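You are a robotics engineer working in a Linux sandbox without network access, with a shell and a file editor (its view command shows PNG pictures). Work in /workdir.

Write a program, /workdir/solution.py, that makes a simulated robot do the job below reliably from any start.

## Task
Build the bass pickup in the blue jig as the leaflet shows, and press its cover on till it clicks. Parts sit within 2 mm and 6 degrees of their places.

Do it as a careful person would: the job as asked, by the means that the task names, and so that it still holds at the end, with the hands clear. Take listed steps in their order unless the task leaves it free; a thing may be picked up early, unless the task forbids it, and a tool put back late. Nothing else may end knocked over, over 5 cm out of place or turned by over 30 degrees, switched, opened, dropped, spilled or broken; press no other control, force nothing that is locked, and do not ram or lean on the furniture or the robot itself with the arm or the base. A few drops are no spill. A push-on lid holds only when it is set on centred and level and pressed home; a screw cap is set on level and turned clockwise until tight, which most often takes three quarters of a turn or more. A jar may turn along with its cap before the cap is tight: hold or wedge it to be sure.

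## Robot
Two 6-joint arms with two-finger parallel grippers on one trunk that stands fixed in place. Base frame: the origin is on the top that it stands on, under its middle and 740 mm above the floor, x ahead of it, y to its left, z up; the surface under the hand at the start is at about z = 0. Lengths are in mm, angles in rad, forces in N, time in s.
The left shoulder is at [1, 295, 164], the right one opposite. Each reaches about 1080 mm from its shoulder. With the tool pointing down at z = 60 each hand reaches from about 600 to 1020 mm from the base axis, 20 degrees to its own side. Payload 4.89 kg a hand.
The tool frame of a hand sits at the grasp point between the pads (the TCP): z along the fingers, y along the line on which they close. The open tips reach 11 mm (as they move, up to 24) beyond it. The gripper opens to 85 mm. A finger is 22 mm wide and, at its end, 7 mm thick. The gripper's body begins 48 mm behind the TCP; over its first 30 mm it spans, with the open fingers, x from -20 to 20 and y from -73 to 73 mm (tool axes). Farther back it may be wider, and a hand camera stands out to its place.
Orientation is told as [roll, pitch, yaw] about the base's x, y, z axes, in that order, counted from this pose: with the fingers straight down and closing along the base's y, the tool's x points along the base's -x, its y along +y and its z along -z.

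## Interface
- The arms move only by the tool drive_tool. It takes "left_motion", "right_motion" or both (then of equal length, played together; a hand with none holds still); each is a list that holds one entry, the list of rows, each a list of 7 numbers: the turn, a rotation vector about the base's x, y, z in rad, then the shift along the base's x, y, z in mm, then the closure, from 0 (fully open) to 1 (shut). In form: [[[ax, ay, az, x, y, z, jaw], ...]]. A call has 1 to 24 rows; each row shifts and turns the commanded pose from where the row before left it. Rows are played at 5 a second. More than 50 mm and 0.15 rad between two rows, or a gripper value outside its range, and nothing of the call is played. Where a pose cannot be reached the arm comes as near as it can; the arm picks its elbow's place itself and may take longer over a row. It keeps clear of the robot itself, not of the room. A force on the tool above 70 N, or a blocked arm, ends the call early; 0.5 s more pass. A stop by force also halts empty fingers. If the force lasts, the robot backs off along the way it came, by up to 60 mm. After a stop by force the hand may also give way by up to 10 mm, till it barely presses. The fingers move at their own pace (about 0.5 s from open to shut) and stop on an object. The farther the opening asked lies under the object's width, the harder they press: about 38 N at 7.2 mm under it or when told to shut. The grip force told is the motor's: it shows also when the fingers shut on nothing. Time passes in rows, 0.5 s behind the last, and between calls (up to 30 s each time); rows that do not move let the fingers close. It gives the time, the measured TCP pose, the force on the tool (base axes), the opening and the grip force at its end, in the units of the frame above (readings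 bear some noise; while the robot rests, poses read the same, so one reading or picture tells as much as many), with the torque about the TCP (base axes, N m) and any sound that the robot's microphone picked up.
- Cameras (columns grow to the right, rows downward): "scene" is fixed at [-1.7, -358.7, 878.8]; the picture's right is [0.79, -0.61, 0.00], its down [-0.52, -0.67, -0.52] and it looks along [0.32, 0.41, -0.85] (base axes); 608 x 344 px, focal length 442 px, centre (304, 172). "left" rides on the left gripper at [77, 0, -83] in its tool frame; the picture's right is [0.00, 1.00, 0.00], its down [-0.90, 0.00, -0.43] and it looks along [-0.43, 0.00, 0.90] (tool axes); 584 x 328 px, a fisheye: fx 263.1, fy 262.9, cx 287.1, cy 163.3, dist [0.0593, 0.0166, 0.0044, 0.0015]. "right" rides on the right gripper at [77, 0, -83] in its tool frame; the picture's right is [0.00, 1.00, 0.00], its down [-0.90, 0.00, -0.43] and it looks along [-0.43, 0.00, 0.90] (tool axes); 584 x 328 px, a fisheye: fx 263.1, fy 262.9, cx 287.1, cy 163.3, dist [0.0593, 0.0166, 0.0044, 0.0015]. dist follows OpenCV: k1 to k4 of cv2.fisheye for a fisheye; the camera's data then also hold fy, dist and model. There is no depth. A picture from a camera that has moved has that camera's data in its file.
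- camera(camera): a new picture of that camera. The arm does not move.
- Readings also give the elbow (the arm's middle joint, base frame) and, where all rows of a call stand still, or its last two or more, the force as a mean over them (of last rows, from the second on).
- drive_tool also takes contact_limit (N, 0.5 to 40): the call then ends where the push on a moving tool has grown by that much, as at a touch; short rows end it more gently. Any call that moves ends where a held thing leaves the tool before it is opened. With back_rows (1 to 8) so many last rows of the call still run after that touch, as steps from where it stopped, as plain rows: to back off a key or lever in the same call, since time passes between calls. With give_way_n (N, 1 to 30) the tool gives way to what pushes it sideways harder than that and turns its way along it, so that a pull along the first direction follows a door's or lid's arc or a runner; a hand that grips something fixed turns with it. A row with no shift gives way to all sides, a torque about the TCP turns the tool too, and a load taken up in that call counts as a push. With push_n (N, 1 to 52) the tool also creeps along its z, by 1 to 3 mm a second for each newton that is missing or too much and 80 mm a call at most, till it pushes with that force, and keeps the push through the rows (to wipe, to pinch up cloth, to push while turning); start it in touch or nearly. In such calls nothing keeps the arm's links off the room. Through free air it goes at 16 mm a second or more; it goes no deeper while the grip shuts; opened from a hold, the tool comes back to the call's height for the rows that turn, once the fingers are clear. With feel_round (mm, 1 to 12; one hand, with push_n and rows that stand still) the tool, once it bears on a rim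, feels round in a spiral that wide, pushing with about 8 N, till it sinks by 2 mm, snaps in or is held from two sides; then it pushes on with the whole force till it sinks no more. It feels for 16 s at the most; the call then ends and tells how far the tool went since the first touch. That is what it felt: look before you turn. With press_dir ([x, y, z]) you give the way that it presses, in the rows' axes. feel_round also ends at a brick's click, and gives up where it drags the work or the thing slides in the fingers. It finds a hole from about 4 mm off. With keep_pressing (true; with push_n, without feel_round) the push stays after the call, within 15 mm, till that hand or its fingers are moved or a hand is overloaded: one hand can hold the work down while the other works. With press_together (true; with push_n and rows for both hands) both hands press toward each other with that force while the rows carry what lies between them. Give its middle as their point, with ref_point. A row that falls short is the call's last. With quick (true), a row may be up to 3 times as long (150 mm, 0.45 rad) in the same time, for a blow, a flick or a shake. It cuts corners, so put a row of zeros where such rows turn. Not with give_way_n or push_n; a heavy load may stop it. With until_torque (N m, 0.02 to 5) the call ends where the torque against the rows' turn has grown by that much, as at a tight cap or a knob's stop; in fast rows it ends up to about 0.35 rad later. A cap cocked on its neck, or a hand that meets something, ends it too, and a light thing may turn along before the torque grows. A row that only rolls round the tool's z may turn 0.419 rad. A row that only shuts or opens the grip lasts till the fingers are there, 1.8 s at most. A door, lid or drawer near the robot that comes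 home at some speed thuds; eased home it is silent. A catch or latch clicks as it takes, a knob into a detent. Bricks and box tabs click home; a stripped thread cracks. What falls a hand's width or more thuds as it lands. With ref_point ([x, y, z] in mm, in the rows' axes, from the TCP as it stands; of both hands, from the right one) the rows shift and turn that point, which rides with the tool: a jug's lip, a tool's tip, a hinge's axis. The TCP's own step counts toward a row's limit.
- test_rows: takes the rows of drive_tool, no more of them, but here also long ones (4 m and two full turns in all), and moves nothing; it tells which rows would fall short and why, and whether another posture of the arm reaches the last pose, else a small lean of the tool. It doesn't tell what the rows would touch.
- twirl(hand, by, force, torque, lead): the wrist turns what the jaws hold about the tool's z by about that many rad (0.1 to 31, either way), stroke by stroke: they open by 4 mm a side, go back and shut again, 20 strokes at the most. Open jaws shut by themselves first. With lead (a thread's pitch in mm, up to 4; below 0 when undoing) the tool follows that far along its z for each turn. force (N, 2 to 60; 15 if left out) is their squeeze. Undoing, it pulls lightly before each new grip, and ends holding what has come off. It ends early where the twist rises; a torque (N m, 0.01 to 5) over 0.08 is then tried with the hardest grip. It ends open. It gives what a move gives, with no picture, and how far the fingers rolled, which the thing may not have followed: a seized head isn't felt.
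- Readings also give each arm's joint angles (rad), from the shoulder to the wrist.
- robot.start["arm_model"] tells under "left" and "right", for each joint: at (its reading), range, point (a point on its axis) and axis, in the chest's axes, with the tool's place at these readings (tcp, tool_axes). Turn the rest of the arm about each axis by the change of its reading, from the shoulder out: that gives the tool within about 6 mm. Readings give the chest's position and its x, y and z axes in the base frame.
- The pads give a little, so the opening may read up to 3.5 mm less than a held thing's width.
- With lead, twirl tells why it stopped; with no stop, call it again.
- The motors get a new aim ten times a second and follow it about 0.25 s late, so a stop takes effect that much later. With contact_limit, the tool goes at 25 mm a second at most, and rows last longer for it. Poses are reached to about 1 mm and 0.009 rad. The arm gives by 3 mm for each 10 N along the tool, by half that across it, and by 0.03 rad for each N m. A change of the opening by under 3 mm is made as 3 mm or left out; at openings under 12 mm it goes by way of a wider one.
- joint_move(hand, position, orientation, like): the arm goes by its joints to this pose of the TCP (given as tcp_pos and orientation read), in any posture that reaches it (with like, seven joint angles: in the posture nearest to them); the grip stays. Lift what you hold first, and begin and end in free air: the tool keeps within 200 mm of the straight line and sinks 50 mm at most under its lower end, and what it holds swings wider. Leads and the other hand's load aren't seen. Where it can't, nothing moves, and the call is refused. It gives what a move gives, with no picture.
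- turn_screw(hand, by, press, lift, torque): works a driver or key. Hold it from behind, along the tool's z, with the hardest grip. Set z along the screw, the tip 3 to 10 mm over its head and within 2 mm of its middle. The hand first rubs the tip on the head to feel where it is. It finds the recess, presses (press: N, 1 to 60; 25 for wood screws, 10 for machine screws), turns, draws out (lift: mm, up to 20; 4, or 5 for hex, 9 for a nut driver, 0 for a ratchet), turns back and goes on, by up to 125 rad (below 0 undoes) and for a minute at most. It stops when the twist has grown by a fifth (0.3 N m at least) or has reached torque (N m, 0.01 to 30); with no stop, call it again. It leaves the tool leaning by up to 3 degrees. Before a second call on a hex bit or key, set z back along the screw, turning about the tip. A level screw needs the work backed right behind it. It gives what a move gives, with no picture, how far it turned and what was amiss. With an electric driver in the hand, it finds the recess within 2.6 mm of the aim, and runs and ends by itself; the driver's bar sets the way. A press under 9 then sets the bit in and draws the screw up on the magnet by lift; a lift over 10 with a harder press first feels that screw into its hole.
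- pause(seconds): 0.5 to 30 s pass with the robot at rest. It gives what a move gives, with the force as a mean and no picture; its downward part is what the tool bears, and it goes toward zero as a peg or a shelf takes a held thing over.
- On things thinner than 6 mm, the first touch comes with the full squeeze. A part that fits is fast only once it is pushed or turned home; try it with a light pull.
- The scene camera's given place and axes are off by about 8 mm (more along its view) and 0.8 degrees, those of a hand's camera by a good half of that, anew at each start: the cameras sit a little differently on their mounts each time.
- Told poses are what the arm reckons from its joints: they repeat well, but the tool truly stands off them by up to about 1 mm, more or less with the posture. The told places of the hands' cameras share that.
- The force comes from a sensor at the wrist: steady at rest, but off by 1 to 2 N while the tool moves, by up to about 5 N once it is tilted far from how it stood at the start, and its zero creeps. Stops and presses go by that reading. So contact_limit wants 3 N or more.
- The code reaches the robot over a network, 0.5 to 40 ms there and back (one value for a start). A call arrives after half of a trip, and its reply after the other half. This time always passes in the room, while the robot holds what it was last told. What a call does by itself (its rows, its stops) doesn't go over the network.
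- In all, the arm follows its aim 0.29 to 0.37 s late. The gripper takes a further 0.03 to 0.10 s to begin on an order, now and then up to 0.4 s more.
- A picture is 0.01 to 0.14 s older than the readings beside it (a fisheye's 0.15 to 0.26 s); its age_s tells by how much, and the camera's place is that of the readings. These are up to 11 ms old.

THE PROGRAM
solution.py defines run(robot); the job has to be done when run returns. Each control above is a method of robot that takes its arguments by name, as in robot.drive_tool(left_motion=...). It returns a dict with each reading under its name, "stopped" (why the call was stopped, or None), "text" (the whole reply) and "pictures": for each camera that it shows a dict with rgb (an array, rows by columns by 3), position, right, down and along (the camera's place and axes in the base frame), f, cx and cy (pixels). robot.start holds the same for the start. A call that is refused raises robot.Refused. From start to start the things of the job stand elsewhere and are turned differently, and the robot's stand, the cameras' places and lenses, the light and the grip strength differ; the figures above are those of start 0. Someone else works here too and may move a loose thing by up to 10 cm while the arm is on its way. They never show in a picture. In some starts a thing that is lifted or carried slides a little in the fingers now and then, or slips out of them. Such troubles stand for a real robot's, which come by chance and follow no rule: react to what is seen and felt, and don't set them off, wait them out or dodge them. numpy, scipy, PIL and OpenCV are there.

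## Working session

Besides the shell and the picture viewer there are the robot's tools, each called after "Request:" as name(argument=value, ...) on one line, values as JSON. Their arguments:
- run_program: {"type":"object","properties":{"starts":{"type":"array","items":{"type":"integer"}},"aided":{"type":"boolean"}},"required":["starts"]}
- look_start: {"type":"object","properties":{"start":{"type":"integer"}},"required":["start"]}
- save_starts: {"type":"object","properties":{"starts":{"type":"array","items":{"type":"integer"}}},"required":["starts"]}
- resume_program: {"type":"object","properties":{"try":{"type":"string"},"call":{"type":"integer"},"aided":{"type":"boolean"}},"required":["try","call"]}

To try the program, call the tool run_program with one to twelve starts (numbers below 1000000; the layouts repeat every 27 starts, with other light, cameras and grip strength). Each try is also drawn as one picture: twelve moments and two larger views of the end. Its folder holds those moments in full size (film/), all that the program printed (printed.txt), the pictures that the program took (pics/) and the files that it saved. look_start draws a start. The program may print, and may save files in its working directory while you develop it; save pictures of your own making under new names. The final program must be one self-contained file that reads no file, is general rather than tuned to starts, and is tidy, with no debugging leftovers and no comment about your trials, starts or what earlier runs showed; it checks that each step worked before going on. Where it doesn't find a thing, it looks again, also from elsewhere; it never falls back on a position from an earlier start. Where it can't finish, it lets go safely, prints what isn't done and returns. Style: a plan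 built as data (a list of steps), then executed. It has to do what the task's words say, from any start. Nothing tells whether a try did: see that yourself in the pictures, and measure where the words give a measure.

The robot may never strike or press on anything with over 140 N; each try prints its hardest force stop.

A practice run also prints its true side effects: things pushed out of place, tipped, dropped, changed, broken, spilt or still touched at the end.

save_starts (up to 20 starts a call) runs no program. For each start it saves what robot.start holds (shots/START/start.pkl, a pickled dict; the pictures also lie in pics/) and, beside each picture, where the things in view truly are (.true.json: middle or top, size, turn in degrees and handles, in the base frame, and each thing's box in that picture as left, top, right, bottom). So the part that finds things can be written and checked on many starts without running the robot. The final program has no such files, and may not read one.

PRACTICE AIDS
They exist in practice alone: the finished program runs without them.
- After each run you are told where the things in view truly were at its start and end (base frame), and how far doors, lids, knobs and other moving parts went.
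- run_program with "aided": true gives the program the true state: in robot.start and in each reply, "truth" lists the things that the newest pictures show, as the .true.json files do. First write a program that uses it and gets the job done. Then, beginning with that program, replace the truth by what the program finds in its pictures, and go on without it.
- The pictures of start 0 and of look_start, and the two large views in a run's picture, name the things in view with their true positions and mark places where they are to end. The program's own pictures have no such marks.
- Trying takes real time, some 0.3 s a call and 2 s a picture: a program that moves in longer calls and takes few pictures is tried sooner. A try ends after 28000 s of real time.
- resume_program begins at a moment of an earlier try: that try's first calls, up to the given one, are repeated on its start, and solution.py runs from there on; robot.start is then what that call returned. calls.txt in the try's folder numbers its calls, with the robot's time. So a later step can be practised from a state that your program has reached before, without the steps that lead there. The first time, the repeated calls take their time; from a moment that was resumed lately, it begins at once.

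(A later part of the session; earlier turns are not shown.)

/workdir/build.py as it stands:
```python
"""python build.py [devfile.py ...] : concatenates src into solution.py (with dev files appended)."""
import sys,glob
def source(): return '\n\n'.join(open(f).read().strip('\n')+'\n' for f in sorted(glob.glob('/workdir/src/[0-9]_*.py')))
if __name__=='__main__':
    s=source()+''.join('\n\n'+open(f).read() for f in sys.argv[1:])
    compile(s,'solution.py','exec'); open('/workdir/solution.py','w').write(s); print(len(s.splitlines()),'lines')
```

```bash
cd /workdir && cat src/7_job.py src/8_plan.py dev.py summ.py offrun.py t11.py
```

```text
# ---------------------------------------------------------------- handling the parts

LONGEST_DROP = 7.6      # a part is let go no higher over its seat than this
SNAP_FORCE = 36.0
ATTEMPTS = 6
# Where else to try, along and across the seat, when a part bears on a rim.
TRIES = [(0, 0), (0, 0), (0.8, 0), (-0.8, 0), (0, 0.7), (0, -0.7), (1.6, 0), (-1.6, 0)]


class Job(Scout):
    """Moves the parts into the jig."""

    # ------------------------------------------------ taking

    def go_to_grasp(self, thing):
        """Bring a hand over a thing for the best grasp in reach. Tells that grasp, or None."""
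        rig = self.rig
        grasps = roomy_grasps(thing, rig.obstacles(thing))
        for arm in rig.arms.values():
            choices = [(grasp.cost + 0.3 * abs(pose[5] - arm.aim[5]), grasp, pose)
                       for grasp in grasps for pose in rig.windings(arm, grasp.hand)]
            for _, grasp, pose in sorted(choices, key=lambda choice: choice[0]):
                if rig.reaches(arm, pose) and rig.reaches(arm, backed(pose, HOVER)):
                    self.use(arm)
                    if rig.travel(arm, backed(pose, HOVER), grasp.opening, then=[pose, raised(pose, 40)]):
                        return grasp
        return None

    def take(self, thing, grasp):
        """Look once more, go down to a thing, grip it and lift it."""
        rig, arm, before, name = self.rig, self.arm, thing.frame, thing.shape.name
        if not self.confirm(thing):
            raise Trouble(f"the {name} is no longer where it was")
        hand = frame(*(thing.position - before[:3, 3])) if thing.shape is POLE else thing.frame @ inv(before)
        pose = pose_of(hand @ grasp.hand @ frame(y=-arm.middle), arm.aim[5])
        rig.drive(arm, backed(pose, 25))
        if rig.creep(arm, backed(pose, 7), force=5, step=5):
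            rig.creep(arm, backed(pose, -2 * grasp.feel))
        if norm(rig.pose(arm)[:3] - pose[:3]) > 2.2:
            rig.drive(arm, backed(arm.aim, 25), step=8)
            raise Trouble(f"the hand met something before it got to the {name}")
        width = width_of(thing.shape)
        rig.set_opening(arm, width - 8)
        if not width - 4 < rig.width(arm) < width + 1.5:
            rig.set_opening(arm, grasp.opening)
            raise Trouble(f"the fingers missed the {name}")
        self.hold(thing, inv(frame(*rig.pose(arm))) @ thing.frame)
        rig.drive(arm, raised(arm.aim, 8), step=3)
        rig.drive(arm, raised(arm.aim, 32), step=12)

    def hold(self, thing, grip):
        """Note that the hand holds a thing: the pads bring it to their middle and square to them."""
        if thing.shape is POLE:
            axis = grip[:3, 2] * np.sign(grip[2, 2])
            pitch = np.arctan2(axis[0], axis[2])
        else:
            axis = grip[:3, 0] * np.sign(grip[0, 0])
            pitch = np.arctan2(-axis[2], axis[0])
        self.arm.held, self.arm.grip = thing, frame(grip[0, 3], self.arm.middle, grip[2, 3], pitch=pitch)

    def release(self):
        rig, arm = self.rig, self.arm
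        pressing = max(rig.force(arm)[2] - 1, 0)
        if pressing > 2:
            rig.drive(arm, raised(arm.aim, pressing / 3.3), step=1.5)
        width, arm.held = width_of(arm.held.shape), None
        rig.drive(arm, arm.aim, opening=width + 8, settle=1)
        rig.drive(arm, backed(arm.aim, 10), step=4)
        rig.drive(arm, raised(arm.aim, 18))
        rig.drive(arm, raised(arm.aim, 20), opening=JAW_SPAN, settle=2)

    def set_down(self):
        """Put what the hand holds on a free place of the bench, a pole piece upright if it can."""
        rig, arm, thing = self.rig, self.arm, self.arm.held
        others, points = rig.obstacles(*rig.room[-1:]), arm.skin(width_of(thing.shape) + 8)
        rest = frame(z=-thing.shape.low[2])
        if thing.shape is POLE and tilt_of(arm.grip) > 1.0:
            rest = frame(z=POLE_RADIUS, pitch=pose_of(arm.grip)[4])
        places = [rig.bench.frame @ frame(x, y, yaw=yaw) @ rest for x in (-130, -95, 95, -170, 0) for y in (-80, 80, -30, 30)
                  for yaw in np.arange(8) * np.pi / 4]
        poses = [(norm(pose[:2] - arm.aim[:2]) + 30 * abs(pose[5] - arm.aim[5]), pose, place)
                 for place in places for pose in rig.windings(arm, place @ inv(arm.grip))]
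        for _, pose, place in sorted(poses, key=lambda choice: choice[0]):
            if gaps(apply(place, skin(thing.shape.boxes, 10)), others).min() < 25 or rig.clearance(points, [pose], others) < 6:
                continue
            if rig.travel(arm, raised(pose, 48), then=[pose]):
                rig.creep(arm, raised(pose, 6), step=6)
                rig.creep(arm, raised(pose, -4), force=3, step=1)
                if rig.pose(arm)[2] < pose[2] + 4:
                    thing.frame = frame(*(rig.pose(arm) - pose)[:2]) @ place
                    return self.release()
                others = others + [Thing(thing.shape, place)]
                rig.drive(arm, raised(pose, 48), step=10)
        raise Trouble(f"there is no free place for the {thing.shape.name}")

    # ------------------------------------------------ placing

    def seat_of(self, step):
        return self.built[step.host].frame @ frame(*step.offset)

    def seat_poses(self, step):
        """The poses in which the hand would hold its part in its seat, the nearest first."""
        arm, seat = self.arm, self.seat_of(step)
        poses = [pose for turn in HALF_TURNS for pose in self.rig.windings(arm, seat @ turn @ inv(arm.grip))]
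        return sorted(poses, key=lambda pose: abs(pose[5] - arm.aim[5]))

    def lowest(self, pose):
        """How near to such a pose the hand may go before a finger would touch what is built."""
        width = width_of(self.arm.held.shape)
        points = np.vstack([skin(finger_boxes(opening)[:2], 2.5) for opening in (width, width + 8)])
        return next(height for height in np.arange(0, 99, 0.5)
                    if self.rig.clearance(points, [raised(pose, height)], self.built.values()) > 0.7)

    def headroom(self, step):
        """How high over its seat a part passes everything that is built."""
        top = max(thing.position[2] + thing.shape.high[2] for thing in self.built.values())
        return top - self.seat_of(step)[2, 3] - step.shape.low[2]

    def go_over_seat(self, step):
        """Carry the part to the jig. Tells whether the grip on it allows to seat it."""
        rig, arm = self.rig, self.arm
        return tilt_of(arm.grip) < 0.35 and any(
            rig.reaches(arm, pose) and self.lowest(pose) < LONGEST_DROP
            and rig.travel(arm, raised(pose, self.headroom(step) + 22), then=[pose])
            for pose in self.seat_poses(step))

    def sight(self, step):
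        """Fit the part in the hand, the jig and the part's host to one new picture. Tells whether
        the jig is still there."""
        arm, view = self.arm, self.look()
        held, host, others = arm.held, self.built[step.host], self.screens()
        expected = held.frame = view.hand @ arm.grip
        if held.shape is POLE:
            fit([held], [view], (1.5, 0.25, 0.5, 0.005, 0.03, 1e-4), others)
        else:
            home_in(held, [view], (1.5, 0.3, 1.0, 0.005, 0.03, 0.005), others, tries=250)
            fit([held], [view], (3, 0.4, 1.0, 0.01, 0.05, 0.01), others, expected=expected)
            arm.middle += 0.3 * ((inv(view.hand) @ held.frame)[1, 3] - arm.middle)
        arm.grip = inv(view.hand) @ held.frame
        if not self.refit(view, 0.4):
            return False
        if host.shape is not JIG:
            fit([host], [view], 0.3 * IN_ITS_PLAY, others)
        return True

    def insert(self, step, aside):
        """Lower the part into its seat as far as the fingers may go. Tells whether it went in."""
        rig, arm = self.rig, self.arm
        seated = self.seat_poses(step)[0]
        seated[:3] += self.seat_of(step)[:3, :2] @ aside
        lowest = self.lowest(seated) or -1.0
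        rig.creep(arm, raised(seated, step.entry + 3.5), step=2)
        if rig.creep(arm, raised(seated, step.entry + 2), raised(seated, lowest), force=5, step=1):
            return True
        for force in (8, 11):
            if rig.pose(arm)[2] < seated[2] + max(lowest, 0) + 1.5:
                return True
            rig.creep(arm, np.r_[arm.aim[:2], seated[2] + lowest, arm.aim[3:]], force=force, step=1)
        return rig.pose(arm)[2] < seated[2] + min(step.entry - 3.5, LONGEST_DROP)

    def snap(self):
        """Press the held cover down. Tells whether it clicked."""
        rig, arm = self.rig, self.arm
        rig.creep(arm, raised(arm.aim, -16), force=SNAP_FORCE)
        return any("snap" in sound or "click" in sound for sound in rig.sounds)

    def check_seat(self, step, thing):
        """Whether a new picture shows a part down in its seat."""
        view, others = self.look(), self.screens(thing)
        thing.frame = self.seat_of(step)
        self.refit(view, 1.0)
        seat = thing.frame = self.seat_of(step)
        if thing.shape is POLE:
            heights = np.arange(-2, 12, 0.5)
            merits = pole_merit(np.array([seat @ frame(z=z) for z in heights]), [view], [], 0.7)
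            self.note = (merits.max(), heights[merits.argmax()])
            return merits.max() > 0.1 and heights[merits.argmax()] < 1.8
        if thing.shape is not MAGNET:
            fit([thing], [view], IN_ITS_PLAY, others)
        self.note = agreement([thing], [view], others, 1.75)
        return self.note > 0.6 and has_its_colour(thing, [view], others)

    def place(self, step):
        """Seat the part that hangs over its seat, and let it go."""
        rig, arm = self.rig, self.arm
        if not self.sight(step):
            self.follow_jig()
            if not (self.go_over_seat(step) and self.sight(step)):
                raise Trouble("the jig has been moved out of reach")
        for aside in TRIES:
            rig.drive(arm, raised(self.seat_poses(step)[0], step.entry + 6), step=6, settle=2)
            self.sight(step)
            if self.insert(step, aside):
                if step.shape is not COVER or self.snap():
                    return self.release()
        raise Trouble(f"the {step.shape.name} did not go in")

    # ------------------------------------------------ one step of the plan

    def fetch(self, step):
        """Bring a hand over a part for a step. Tells the part and the grasp."""
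        seat = self.seat_of(step)[:3, 3]
        if not self.stock(step.shape):
            self.search(step.shape, spot(self.rig.bench.frame, (0, -205 if step.shape in (COIL, COVER, POLE) else 205, 0)))
        for thing in sorted(self.stock(step.shape), key=lambda thing: norm(thing.position - seat) + 500 * tilt_of(thing.frame)):
            grasp = self.go_to_grasp(thing)
            if grasp:
                return thing, grasp
        raise Trouble(f"there is no {step.shape.name} that a hand can take")

    def build(self, step):
        """Fetch a part, put it in its seat and check it there; after a mishap, find it and try again."""
        for _ in range(ATTEMPTS):
            thing, grasp = self.fetch(step)
            try:
                self.take(thing, grasp)
                if not self.go_over_seat(step):
                    self.set_down()
                    continue
                self.place(step)
                if not self.check_seat(step, thing):
                    raise Trouble(f"the {step.shape.name} is not in its seat")
                self.built[step.name] = thing
                return
            except Trouble as trouble:
                print(f"{step.name}: {trouble}")
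                self.recover(thing)
        raise Trouble(f"the {step.name} could not be fitted")

    def recover(self, thing):
        rig, arm = self.rig, self.arm
        rig.drive(arm, raised(arm.aim, 30), step=10)
        if arm.held:
            self.set_down()
        else:
            rig.loose.remove(thing)
            self.search(thing.shape, thing.position)

    def withdraw(self):
        """Put down whatever is still held and take the hands clear of the work."""
        rig, arm = self.rig, self.arm
        if arm.held:
            self.set_down()
        rig.park(arm)
# ---------------------------------------------------------------- the plan

# A part's seat lies at an offset from its host; `entry` tells how far over it the two first meet.
Step = namedtuple("Step", "name shape host offset entry")
ROWS = {"far": ROW_Y, "near": -ROW_Y}
COIL_FOOT = PLATE_THICK + SPACER_THICK

PLAN = [
    Step("baseplate", PLATE, "jig", (0, 0, PLATE_SEAT), 6.0),
    *[Step(f"{row} spacer", SPACER, "baseplate", (0, y, PLATE_THICK), PIN_TOP - PLATE_THICK) for row, y in ROWS.items()],
    *[Step(f"{row} magnet", MAGNET, f"{row} spacer", (0, 0, 0), SPACER_THICK) for row in ROWS],
    *[Step(f"{row} coil", COIL, "baseplate", (0, y, COIL_FOOT), PIN_TOP - COIL_FOOT) for row, y in ROWS.items()],
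    *[Step(f"{row} pole piece {k + 1}", POLE, f"{row} coil", (x, 0, POLE_LONG / 2), COIL_THICK + 1)
      for row in ROWS for k, x in enumerate(POLE_XS)],
    Step("cover", COVER, "baseplate", (0, 0, PLATE_THICK), 7.0),
]


def run(robot):
    job = Job(robot)
    job.survey()
    for step in PLAN:
        job.build(step)
    job.withdraw()
# ---- development hooks
import pickle, time, io, os, glob, traceback, base64, zlib
np.set_printoptions(suppress=True,precision=2,linewidth=200)
LOGF=open('log.txt','w'); NCALL=[0]; VLOG=[]; TRUTH=[None]; LASTPIC=[None]
def say(*a): print(*a,file=LOGF,flush=True)
SHAPES={s.name:s for s in (JIG,PLATE,SPACER,MAGNET,COIL,COVER,POLE,TRAYS,FURNITURE,LEAFLET,BENCH_TOP,TRUNK,ARM_FOOT)}
class Spy:
    def __init__(s,r): s.r=r; s.start=r.start; s.Refused=r.Refused
    def __getattr__(s,n):
        def f(**k):
            NCALL[0]+=1; rep=getattr(s.r,n)(**k)
            if n=='camera': LASTPIC[0]=rep['pictures'][k['camera']]
            if rep.get('truth'): TRUTH[0]=rep['truth']
            if n=='drive_tool':
                h='left' if 'left_motion' in k else 'right'; rows=np.array(k[h+'_motion'][0]); o=' '.join(f'{a[:2]}={b}' for a,b in k.items() if 'motion' not in a)
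                extra=[l for l in rep['text'].splitlines() if not l.startswith(('time','left_','right_','chest','stopped in','right joints','left joints'))]
                say(f'   #{NCALL[0]} {h[0]} n{len(rows)} d',rows[:,3:6].sum(0),o or '','->',np.array(rep[h+'_tcp_pos']),(np.array(rep[h+'_orientation'])*1000).round().astype(int),'F',np.array(rep[h+'_contact_force']),'w',rep[h+'_width'],('STOP' if "row's line" in rep['stopped'] else rep['stopped']) if rep['stopped'] else '',extra or '')
            if n=='test_rows' and 'short' in rep['text']: say('   test:',rep['text'][:200])
            return rep
        return f
class Pk(pickle.Pickler):
    def persistent_id(s,o):
        if isinstance(o,Shape) and SHAPES.get(o.name) is o: return 'S'+o.name
        if isinstance(o,Spy): return 'robot'
        if isinstance(o,type) and o.__name__ in('Job','Scout','Rig','Arm','Thing','Shape','View'): return 'C'+o.__name__
def save_state(job,name):
    views=job.views; rd=job.rig.reading; job.rig.reading={k:v for k,v in rd.items() if k!='pictures'}
    job.views=[]
    for v in views:
        w=copy.copy(v); w.rgb=cv2.imencode('.jpg',v.rgb.astype(np.uint8),[1,97])[1]; w.edge_maps={}; job.views.append(w)
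    try:
        def flat(o): return o
        with open(name,'wb') as f: DevPk(f).dump(job)
    finally: job.views=views; job.rig.reading=rd
def _make(name,d):
    o=object.__new__(globals()[name]); return o
class DevPk(Pk):
    def reducer_override(s,o):
        if type(o).__name__ in('Job','Scout','Rig','Arm','Thing','Shape','View') and not isinstance(o,type):
            return (object.__new__,(type(o),),o.__dict__)
        return NotImplemented
def load_state(data,robot):
    class U(pickle.Unpickler):
        def persistent_load(s,p): return robot if p=='robot' else SHAPES[p[1:]] if p[0]=='S' else globals()[p[1:]]
    job=U(io.BytesIO(data)).load()
    for v in job.views: v.rgb=cv2.imdecode(v.rgb,1).astype(np.float32)
    return job
def draw(view,things,name,scale=2):
    im=cv2.resize(view.rgb.clip(0,255).astype(np.uint8),None,fx=scale,fy=scale,interpolation=cv2.INTER_CUBIC)
    for t in things:
        if len(t.shape.edges):
            e,pl=visible_edges(t,view,things)
            if len(e):
                for p in view.project(apply(pl,e[:,:3])): cv2.circle(im,tuple(int(x) for x in np.round((p+.5)*scale-.5)),0,(255,0,255) if t.shape is not POLE else (0,255,0),-1)
    cv2.imwrite(name,im[...,::-1],[1,90])
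def wrap_method(cls,name,after):
    old=getattr(cls,name)
    def f(self,*a,**k):
        r=old(self,*a,**k); after(self,r,*a); return r
    setattr(cls,name,f)
def P(f): 
    p=np.r_[f[:3,3],np.degrees(Rotation.from_matrix(f[:3,:3]).as_euler('xyz'))] if abs(f[2,0])<.99 else np.r_[f[:3,3],np.degrees(attitude_of(f))]
    return p
def snap(job,tag):
    v=job.views[-1]; draw(v,job.screens(),f'o{NCALL[0]:03d}_{tag}.jpg')
    VLOG.append(dict(pic={**LASTPIC[0],'rgb':cv2.imencode('.jpg',np.asarray(LASTPIC[0]['rgb'],np.uint8),[1,97])[1]},call=NCALL[0],tag=tag,opening=job.rig.width(job.arm),arm=job.arm.name,mount=job.arm.mount,grip=job.arm.grip,things=[(t.shape.name,t.frame,t is job.arm.held,t in job.built.values()) for t in job.rig.loose if t.shape.name!='cloth']))
def a_sight(job,r,step,*a):
    v=job.views[-1]; o=job.screens(); snap(job,'sight')
    say(f' sight #{NCALL[0]} grip',P(job.arm.grip),'ag',round(agreement([job.arm.held],[v],o),2),'jig',P(job.built['jig'].frame),round(agreement(list(job.built.values()),[v],o),2),'off seat',P(inv(job.seat_of(step))@job.arm.held.frame))
wrap_method(Job,'sight',a_sight)
def a_confirm(job,r,thing):
    snap(job,'confirm'); say(f' confirm #{NCALL[0]}',thing.shape.name,r,P(thing.frame),round(agreement([thing],job.views[-1:],job.screens(thing)),2))
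wrap_method(Job,'confirm',a_confirm)
def a_check(job,r,step,thing):
    snap(job,'seat'); say(f' seat #{NCALL[0]}',r,P(inv(job.seat_of(step))@thing.frame),np.round(job.note,2))
wrap_method(Job,'check_seat',a_check)
def a_insert(job,r,step,aside):
    s=job.seat_poses(step)[0]; e=job.rig.pose(job.arm)-s
    say(' insert',r,aside,'err',job.seat_of(step)[:3,:3].T@e[:3],np.degrees(e[3:]),'lowest',job.lowest(s))
wrap_method(Job,'insert',a_insert)
wrap_method(Job,'go_to_grasp',lambda job,r,thing,*a: say(' grasp',job.arm.name,'at',P(thing.frame),*(('cost',round(r.cost,1),P(r.hand),r.opening,r.feel) if r else ('NONE',))))
wrap_method(Job,'inspect',lambda job,r,pole: say(' inspect',r,P(pole.frame)))
wrap_method(Job,'search',lambda job,r,shape,point: say(' search',shape.name,point,'missing',job.missing(shape),[P(t.frame) for t in job.stock(shape)][-1:]))
wrap_method(Job,'set_down',lambda job,r: say(' set_down'))
def a_survey(job,r):
    say('mount',P(job.arm.mount))
    for t in job.rig.loose: say('  ',t.shape.name,P(t.frame))
wrap_method(Job,'survey',a_survey)
_print=print
def print(*a,**k):
    if 'file' not in k: _print('!!',*a,file=LOGF,flush=True)
    _print(*a,**k)
_build=Job.build
def build(job,step):
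    k=PLAN.index(step)
    if k>=STOP_AT: raise SystemExit
    if SAVE: save_state(job,f'state{k:02d}.pkl')
    say(f'== {k} {step.name} after call {NCALL[0]} t={job.rig.reading["time"]} cpu={time.process_time():.0f}')
    return _build(job,step)
Job.build=build
STOP_AT=99; SAVE=True; RESUME=None
_run=run
def run(robot):
    spy=Spy(robot)
    try:
        if RESUME:
            path,k,NCALL[0]=RESUME; job=load_state(open(path,'rb').read(),spy)
            job.rig.reading={**job.rig.reading,**{a:b for a,b in robot.start.items() if a!='pictures'}}
            for step in PLAN[k:]: job.build(step)
            job.withdraw()
        else: _run(spy)
    except SystemExit: pass
    except Exception: say(traceback.format_exc()); _print(traceback.format_exc()[-150:])
    say('END calls',NCALL[0],'cpu',round(time.process_time()))
    pickle.dump(VLOG,open('vlog.pkl','wb'))
import sys,re,glob
for d in sorted(glob.glob(sys.argv[1]+'*'),key=lambda d:int(d.split('start')[-1])):
    L=open(d+'/log.txt').read().splitlines(); out=[]; step=None; n=0; notes=[]
    for l in L:
        if l.startswith('=='): step=int(l.split()[1])
        elif l.startswith(' insert False'): notes.append(f'{step}x')
        elif l.startswith(' set_down'): notes.append(f'{step}sd')
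        elif l.startswith(' grasp left'): notes.append(f'{step}L')
        elif l.startswith(' search'): notes.append(f'{step}search(m{l.split("missing")[1].split()[0]})')
        elif l.startswith('!!'): notes.append(f'\n      [{l[3:]}]')
        elif 'heard' in l: notes.append(f'{step}:'+re.search(r"heard: ([^']*)",l)[1])
        elif 'stopped' in l and 'left the tool' not in l: notes.append(f'{step}STOPPED')
        elif re.match(r'\S*(Error|Trouble|Refused)',l): notes.append('\n    FAIL '+l[:200])
    print(d.split('/')[-1],'last step',step,L[-1][:40],'|',' '.join(notes))
from off import *
SH.update({'pole piece':POLE})
def load_v(folder):
    """views of a dev run with the things as the program believed them"""
    L=pickle.load(open(folder+'/vlog.pkl','rb'))
    st=pickle.load(open('shots/0/start.pkl','rb'))
    st['pictures']={c:load_pic(f'{folder}/pics/000_{c}.png') for c in('left','right','scene')} if glob.glob(folder+'/pics/000_left.png') else st['pictures']
    return L,st
def view_of(folder,e,rig):
    if 'pic' in e:
        arm=copy.copy(rig.arms[e['arm']]); arm.mount=e['mount']; p=dict(e['pic']); p['rgb']=cv2.imdecode(p['rgb'],1); v=View(p,arm,e['opening'])
        T=[Thing(SH[n],f) for n,f,h,b in e['things']]
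        for t,(n,f,h,b) in zip(T,e['things']): t.held,t.built=h,b
        return v,T
    cams=[int(l.split()[0]) for l in open(folder+'/calls.txt') if 'camera' in l]
    f=[x for x in sorted(glob.glob(folder+'/pics/*.png')) if '/000_' not in x][cams.index(e['call'])]
    arm=copy.copy(rig.arms[e['arm']]); arm.mount=e['mount']
    v=View(load_pic(f),arm,e['opening'])
    T=[Thing(SH[n],f) for n,f,h,b in e['things']]
    for t,(n,f,h,b) in zip(T,e['things']): t.held,t.built=h,b
    return v,T
def P(f): return np.r_[f[:3,3],np.degrees(Rotation.from_matrix(f[:3,:3]).as_euler('xyz'))]
from offrun import *
d=sys.argv[1]; calls=[int(c) for c in sys.argv[2].split(',')]; h=int(sys.argv[3]) if len(sys.argv)>3 else 50; sc=int(sys.argv[4]) if len(sys.argv)>4 else 4
L,st=load_v(d); rig=Rig(Fake(pickle.load(open('shots/0/start.pkl','rb'))))
ims=[]
for e in L:
    if e['call'] in calls:
        v,T=view_of(d,e,rig); held=[t for t in T if t.held]
        c=(held or [T[0]])[0].position if e['tag']!='confirm' else spot(v.hand,(0,0,-70))
        if e['tag']=='seat': c=c+[0,0,45]
        ims.append(overlay(v,T,sc,crop=(c,h)))
sheet(ims,'v/a.png',min(3,len(ims)))
```

```bash
cd /workdir && cat off.py && ls runs runs/012_start7 | head -80
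```

```text
"""offline helpers"""
import pickle,json,glob,time,sys
import build
from PIL import Image
exec(build.source())
np.set_printoptions(suppress=True,precision=2,linewidth=160)
def load_pic(path):
    p=json.load(open(path[:-4]+'.json')); p['rgb']=np.array(Image.open(path).convert('RGB')); return p
class Fake:
    class Refused(Exception): pass
    def __init__(s,start):
        s.start=start; s.rd=dict(start); s.rd['text']=''; s.rd['stopped']=None
    def test_rows(s,**k): return {'text':''}
    def drive_tool(s,**k):
        for n in('left','right'):
            for r in k.get(n+'_motion',[[]])[0]:
                F=frame(*s.rd[n+'_tcp_pos'],*s.rd[n+'_orientation']); F[:3,3]+=r[3:6]; F[:3,:3]=Rotation.from_rotvec(r[:3]).as_matrix()@F[:3,:3]
                p=pose_of(F); s.rd[n+'_tcp_pos']=p[:3]; s.rd[n+'_orientation']=p[3:]; s.rd[n+'_width']=85*(1-r[6])
        return dict(s.rd)
def truth(s):
    seen={}
    for c in ['scene','left','right']:
        for t in json.load(open(f'shots/{s}/pics/000_{c}.true.json'))['things']: seen[(t['name'],tuple(t['centre']))]=t
    return list(seen.values())
def load_run(folder):
    L=pickle.load(open(folder+'/log.pkl','rb')); st=L['start']
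    st['pictures']={c:load_pic(f'{folder}/pics/000_{c}.png') for c in('left','right','scene')}
    rig=Rig(Fake(st)); files=[f for f in sorted(glob.glob(folder+'/pics/*.png')) if '/000_' not in f]
    views=[]
    for f,(tag,name,w) in zip(files,L['log']):
        v=View(load_pic(f),rig.arms[name],w); v.tag=tag; v.file=f; views.append(v)
    rig.set_bench(L['bench'])
    return rig,views,L
def overlay(view,things,scale=2,others=None,crop=None):
    im=cv2.resize(view.rgb.clip(0,255).astype(np.uint8),None,fx=scale,fy=scale,interpolation=cv2.INTER_CUBIC)
    for t in things:
        e,pl=visible_edges(t,view,things if others is None else others)
        if len(e):
            for p in view.project(apply(pl,e[:,:3])): cv2.circle(im,tuple(int(x) for x in np.round((p+.5)*scale-.5)),1 if scale>2 else 0,(255,0,255) if t.shape is not POLE else (0,255,0),-1)
    if crop is not None:
        c=(view.project(np.array(crop[0],float))*scale).astype(int); h=int(crop[1]*scale)
        im=np.pad(im,((h,h),(h,h),(0,0))); c=np.clip(c,0,[im.shape[1]-2*h-1,im.shape[0]-2*h-1]); im=im[c[1]:c[1]+2*h,c[0]:c[0]+2*h]
    return im
def sheet(ims,out,cols):
    h,w=max(i.shape[0] for i in ims),max(i.shape[1] for i in ims); M=np.zeros((h*((len(ims)+cols-1)//cols),w*cols,3),np.uint8)
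    for k,i in enumerate(ims): M[h*(k//cols):h*(k//cols)+i.shape[0],w*(k%cols):w*(k%cols)+i.shape[1]]=i
    Image.fromarray(M).save(out)
RUNS=['runs/007_start7']+sorted(glob.glob('runs/008_start*'))
def num(r): return int(r.split('start')[-1])
def load_cal(r):
    rig,V,L=load_run(r); m,j,t,sl=pickle.load(open('cal.pkl','rb'))[r]; rig.arms['right'].mount=m; rig.set_bench(t)
    for v,s in zip(V,sl): v.slack=s
    return rig,V,Thing(JIG,j)
SH={s.name:s for s in(JIG,PLATE,SPACER,MAGNET,COIL,COVER)}
def load_parts(r):
    rig,V,jig=load_cal(r); K=[Thing(SH[n],f) for n,f in pickle.load(open('parts.pkl','rb'))[r]]
    return rig,V,K
def true_poles(r): return [t for t in truth(num(r)%27) if 'pole' in t['name']]
runs:
003_start0
004_start0
005_start0
006_start0
007_start0
007_start7
008_start27
008_start28
008_start31
008_start39
008_start41
008_start44
008_start46
008_start47
008_start50
008_start52
009_start0
010_start0
011_start0
012_start1
012_start12
012_start19
012_start7
013_start0

runs/012_start7:
calls.txt
film
film.png
log.txt
o115_confirm.jpg
o124_sight.jpg
o126_sight.jpg
o133_seat.jpg
o136_confirm.jpg
o145_sight.jpg
o147_sight.jpg
o156_seat.jpg
o159_confirm.jpg
o168_sight.jpg
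o170_sight.jpg
o177_seat.jpg
o180_confirm.jpg
o189_sight.jpg
o191_sight.jpg
o199_seat.jpg
o202_confirm.jpg
o211_sight.jpg
o213_sight.jpg
o220_seat.jpg
pics
printed.txt
solution.py
state00.pkl
state01.pkl
state02.pkl
state03.pkl
state04.pkl
vlog.pkl
```

View /workdir/start0/pics/000_scene.png

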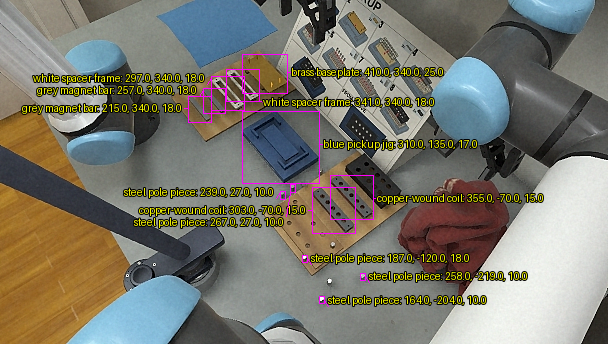

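```bash
cd /workdir && sed -n '/^== 3/,$p' runs/012_start7/log.txt | cut -c1-220 | head -70
```

```text
== 3 far magnet after call 177 t=191.6 cpu=40
   #179 r n10 d [-73.15 184.84 -23.01]  -> [307.   39.8  86.4] [  -3    2 1569] F [0.5 0.1 0. ] w 24.1  
 grasp right at [306.75  39.71  14.18  -0.22  -0.11  89.88] cost 0.7 [306.65  39.66  41.58  -0.22  -0.11  89.88] 24.0 False
 confirm #180 magnet True [307.32  40.36  14.13  -0.22  -0.09  89.96] 1.0
   #181 r n1 d [  0.73   0.64 -20.  ]  -> [308.   39.6  66. ] [  -3   -2 1576] F [0.5 0.2 0.7] w 24.1  
   #182 r n5 d [ -0.12   0.23 -17.84] co=5 -> [308.   40.   48.3] [  -5   -1 1567] F [0.8 0.4 0.6] w 24.1  
   #183 r n6 d [-0.14  0.1  -6.93] co=4.0 -> [308.   40.   42.1] [  -5   -2 1569] F [1.  0.8 0.4] w 24.1  
   #184 r n1 d [0. 0. 0.]  -> [308.1  40.   42.1] [  -5   -2 1567] F [1.1 0.8 0.5] w 11.9  
   #185 r n3 d [0. 0. 8.]  -> [307.8  40.1  49.8] [  -5   -4 1569] F [ 0.8  0.1 -0.5] w 11.9  
   #186 r n3 d [ 0.  0. 32.]  -> [308.1  40.6  81.4] [  -5   -2 1567] F [ 0.2  0.4 -0.5] w 11.9  
   #188 r n10 d [  85.77 -206.39   17.07]  -> [ 393.6 -166.1   98.3] [ -5   0 590] F [ 0.2  0.7 -0.3] w 11.9  
 sight #189 grip [  0.03   0.15 -27.79   0.03   0.18  -0.17] ag 0.92 jig [ 385.39 -154.88   -0.2    -0.07   -0.05 -146.39] 0.92 off seat [  0.54   0.5   40.9   -0.31   0.15 179.97]
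   #190 r n7 d [  0.22   0.23 -28.65]  -> [ 393.2 -166.    70.5] [  0  -5 590] F [0.9 0.5 0.2] w 11.9  
 sight #191 grip [ -0.79   0.27 -28.41  -0.01  -2.04  -0.58] ag 0.89 jig [ 385.29 -154.91   -0.05   -0.09   -0.05 -146.47] 0.91 off seat [  1.3   -0.14  12.1   -0.11  -2.42 179.68]
   #192 r n3 d [ 1.74  0.92 -1.94] co=4.0 -> [ 395.  -165.5   67.9] [  2  35 599] F [ 1.1  0.4 -0.2] w 11.9  
   #193 r n8 d [ 0.12  0.15 -5.91] co=5 -> [ 395.5 -164.8   64.9] [  2  35 599] F [0.2 0.3 0.6] w 11.9 STOP 
   #194 r n4 d [ 0.   0.  -2.7] co=8 -> [ 395.3 -164.8   62.5] [  2  35 599] F [ 0.1  0.6 -0.2] w 11.9  
 insert True (0, 0) err [-0.03 -0.22  3.81] [ 0.   -0.08  0.18] lowest 3.5
   #195 r n2 d [0. 0. 0.]  -> [ 395.3 -164.8   62.5] [  2  35 599] F [0.5 0.8 0.7] w 19.9  
   #196 r n3 d [0.31 0.18 9.99]  -> [ 395.7 -164.4   72.2] [  2  35 599] F [0.6 0.2 0.5] w 19.9  
   #197 r n1 d [ 0.  0. 18.]  -> [ 395.4 -164.3   89.9] [  2  35 599] F [0.9 0.4 0. ] w 19.9  
   #198 r n3 d [ 0.  0. 20.]  -> [ 395.6 -164.4  110.1] [  2  35 599] F [ 0.4  0.  -0.3] w 85.0  
 seat #199 True [-0.  0. -0. -0.  0.  0.] 1.0
== 4 near magnet after call 199 t=217.9 cpu=41
   #201 r n10 d [-131.08  204.47  -23.82]  -> [264.1  40.6  86.2] [   2    5 1576] F [0.8 0.1 0. ] w 24.5  
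 grasp right at [264.46  39.84  13.94   0.04   0.11  90.17] cost 0.7 [264.48  39.9   41.34   0.04   0.11  90.17] 24.0 False
 confirm #202 magnet True [265.09  40.32  13.89   0.04   0.1   90.36] 1.0
   #203 r n1 d [  0.97   0.24 -20.01]  -> [265.8  40.7  66.4] [   4    7 1576] F [0.3 0.2 0.2] w 24.5  
   #204 r n5 d [ -0.15  -0.12 -18.03] co=5 -> [265.7  40.9  48. ] [   2    5 1576] F [0.6 0.3 0.5] w 24.5  
   #205 r n6 d [-0.11 -0.17 -6.91] co=4.0 -> [265.6  40.7  40.8] [   2    5 1576] F [0.5 0.6 0.2] w 24.5  
   #206 r n1 d [0. 0. 0.]  -> [265.6  40.7  40.9] [  -2   -2 1576] F [0.5 0.7 0.3] w 11.9  
   #207 r n3 d [0. 0. 8.]  -> [265.5  40.5  49.3] [  -2   -2 1576] F [ 0.5  0.5 -0.6] w 11.9  
   #208 r n3 d [ 0.  0. 32.]  -> [265.2  40.5  81. ] [   2    4 1576] F [ 0.6  1.  -0.3] w 11.9  
   #210 r n10 d [ 114.51 -185.36   16.68]  -> [ 380.1 -145.3   98.5] [  0  -3 587] F [ 0.3  0.9 -0.3] w 11.9  
 sight #211 grip [ -0.52   0.2  -26.77   0.02   0.12  -0.14] ag 0.94 jig [ 385.51 -155.38   -0.49   -0.05   -0.03 -146.4 ] 0.88 off seat [  0.26   0.39  41.83  -0.05  -0.14 179.84]
   #212 r n7 d [  0.19  -0.08 -29.3 ]  -> [ 380.1 -145.1   68.3] [  0  -3 588] F [0.8 0.7 0.1] w 11.9  
 sight #213 grip [ -1.79   0.31 -27.19  -0.01  -1.41  -0.58] ag 0.89 jig [ 385.54 -154.93   -0.13   -0.02   -0.04 -146.44] 0.84 off seat [  1.63   0.49  11.18  -0.03  -1.7  179.44]
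   #214 r n3 d [ 1.73  1.51 -1.67] co=4.0 -> [ 381.5 -143.2   67.1] [ -1  23 597] F [0.4 0.7 0.3] w 11.9  
   #215 r n7 d [ 0.11 -0.11 -5.06] co=5 -> [ 382.4 -143.4   63.3] [  0  16 597] F [0.2 0.6 1. ] w 11.9 STOP 
 insert True (0, 0) err [-0.53  0.16  5.9 ] [-0.05 -0.53 -0.03] lowest 4.5
   #216 r n2 d [0. 0. 0.]  -> [ 382.4 -143.4   63.3] [  0  16 597] F [0.3 0.6 0.5] w 19.9  
   #217 r n3 d [ 0.19  0.12 10.  ]  -> [ 382.2 -143.5   73.1] [  0  16 597] F [ 0.7  0.8 -0.2] w 19.9  
   #218 r n1 d [ 0.  0. 18.]  -> [ 382.4 -143.6   91.9] [  0  16 597] F [ 1.   0.3 -0.1] w 19.9  
   #219 r n3 d [ 0.  0. 20.]  -> [ 382.4 -143.5  111.5] [  0  16 597] F [ 0.4  0.6 -0.1] w 85.0  
 seat #220 False [-0.  0.  0.  0.  0.  0.] 0.51
!! near magnet: the magnet is not in its seat
   #221 r n3 d [ 0.  0. 30.]  -> [ 382.4 -143.6  140.7] [  0  16 597] F [0.6 0.4 0.2] w 85.0  
   #223 r n8 d [ 51.15  -1.39 -43.36]  -> [ 433.3 -144.6   97.8] [ -3 251   0] F [-0.5  0.3  0.5] w 85.0  
   #226 r n14 d [-53.58  53.99   0.02]  -> [379.9 -91.   98.2] [  -4  255 1567] F [1.5 0.2 0.7] w 85.0  
   #229 r n14 d [133.62 -54.03  -0.1 ]  -> [ 512.6 -144.5   98.3] [  2 250   5] F [-0.9  0.7  0. ] w 85.0  
   #232 r n14 d [-133.77 -133.8    -0.13]  -> [ 380.  -279.3   98.2] [    0   246 -1571] F [0.2 0.5 0.3] w 85.0  
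   #235 r n14 d [-26.13 133.89  -0.1 ]  -> [ 352.8 -144.8   98.3] [ -2 248   2] F [-0.3  0.2 -0.1] w 85.0  
   #238 r n14 d [ 26.57 134.05  -0.13]  -> [379.6 -10.4  98.3] [  -2  248 1569] F [1.5 0.1 0.4] w 85.0  
   #241 r n14 d [-31.33  50.23   9.84]  -> [348.8  40.  107.6] [  2 246  -4] F [ 0.1  0.  -0.2] w 85.0  
   #244 r n5 d [96.1   9.82 39.37]  -> [444.4  49.6 147.3] [-2  2 -3] F [0.4 0.9 0.2] w 85.0  
   #247 r n14 d [-40.18 -28.71  -2.75]  -> [405.3  21.4 144.8] [    2   101 -1565] F [0.8 0.8 0.3] w 85.0  
   #250 r n10 d [  -0.37 -360.18  -26.7 ]  -> [ 404.3 -338.6  118.2] [    0   249 -1573] F [ 0.1  1.  -0.3] w 85.0  
   test: right hand would fall short: row 1 (row 1: the arm would meet the robot's body; short by 33.0 mm and 0.0 rad; no clear posture reaches the last pose from here; it does with the tool turned by [-0.192,
   test: right hand would fall short: row 2 (row 2: the arm would meet the robot's body; short by 28.0 mm and 0.052 rad; no clear posture reaches the last pose from here; it does with the tool turned by [-0.19
   test: right hand would fall short: row 1 (row 1: the arm would meet the robot's body; short by 33.0 mm and 0.0 rad; no clear posture reaches the last pose from here; it does with the tool turned by [-0.192,
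   test: right hand would fall short: row 2 (row 2: the arm would meet the robot's body; short by 28.0 mm and 0.052 rad; no clear posture reaches the last pose from here; it does with the tool turned by [-0.19
   test: right hand would fall short: row 2, 3 (row 2: the arm would meet the robot's body; short by 33.0 mm and 0.0 rad; no clear posture reaches the last pose from here; it does with the tool turned by [-0.1
   test: right hand would fall short: row 3, 4 (row 3: the arm would meet the robot's body; short by 28.0 mm and 0.052 rad; no clear posture reaches the last pose from here; it does with the tool turned by [-0
   test: right hand would fall short: row 2, 3 (row 2: the arm would meet the robot's body; short by 22.0 mm and 0.0 rad; no clear posture reaches the last pose from here; it does with the tool turned by [-0.1
   test: right hand would fall short: row 3, 4 (row 3: the arm would meet the robot's body; short by 19.0 mm and 0.035 rad; no clear posture reaches the last pose from here; it does with the tool turned by [-0
   test: right hand would fall short: row 2, 3 (row 2: the arm would meet the robot's body; short by 9.0 mm and 0.0 rad; no clear posture reaches the last pose from here; it does with the tool turned by [-0.19
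   test: right hand would fall short: row 3, 4 (row 3: the arm would meet the robot's body; short by 8.0 mm and 0.017 rad; no clear posture reaches the last pose from here; it does with the tool turned by [-0.
   #263 r n8 d [-111.86    5.55  -10.11]  -> [ 292.9 -333.7  107.9] [   2  256 -784] F [0.1 0.7 0. ] w 85.0  
   #266 r n8 d [-24.26 -21.9   -0.02]  -> [ 269.7 -355.9  108. ] [  2 248   5] F [0.1 0.8 0.5] w 85.0  
   #269 r n5 d [ -32.47 -129.84    2.89]  -> [ 236.7 -485.6  111.3] [  0 499  -2] F [-0.3  0.4 -0.2] w 85.0  
```

```bash
cd /workdir && python t11.py runs/012_start7 180,189,191,199,211,213 70 3 && python summ.py runs/012 && python summ.py runs/011
```

```text
012_start1 last step 0 END calls 205 cpu 49 | 
      [baseplate: the baseplate is not in its seat] 0search(m1) 0search(m1) 
    FAIL <run_path>.Trouble: there is no baseplate that a hand can take
012_start7 last step 4 END calls 349 cpu 66 | 
      [near magnet: the magnet is not in its seat] 4search(m1) 4search(m1) 
    FAIL <run_path>.Trouble: there is no magnet that a hand can take
012_start12 last step 3 END calls 314 cpu 56 | 
      [far magnet: the magnet is not in its seat] 3search(m1) 3x 3x 3x 3x 3x 3x 3x 3x 
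      [far magnet: the magnet did not go in] 
    FAIL <run_path>.Trouble: the magnet did not go in 
    FAIL <run_path>.Trouble: there is no free place for the magnet
012_start19 last step 0 END calls 236 cpu 52 | 0L 
      [baseplate: the baseplate is not in its seat] 0search(m1) 0search(m1) 
    FAIL <run_path>.Trouble: there is no baseplate that a hand can take
011_start0 last step 17  seat #536 True [-0.8  -0.21  0.    0.   | 2x 6x 6x 16x 16x 17:snap
```

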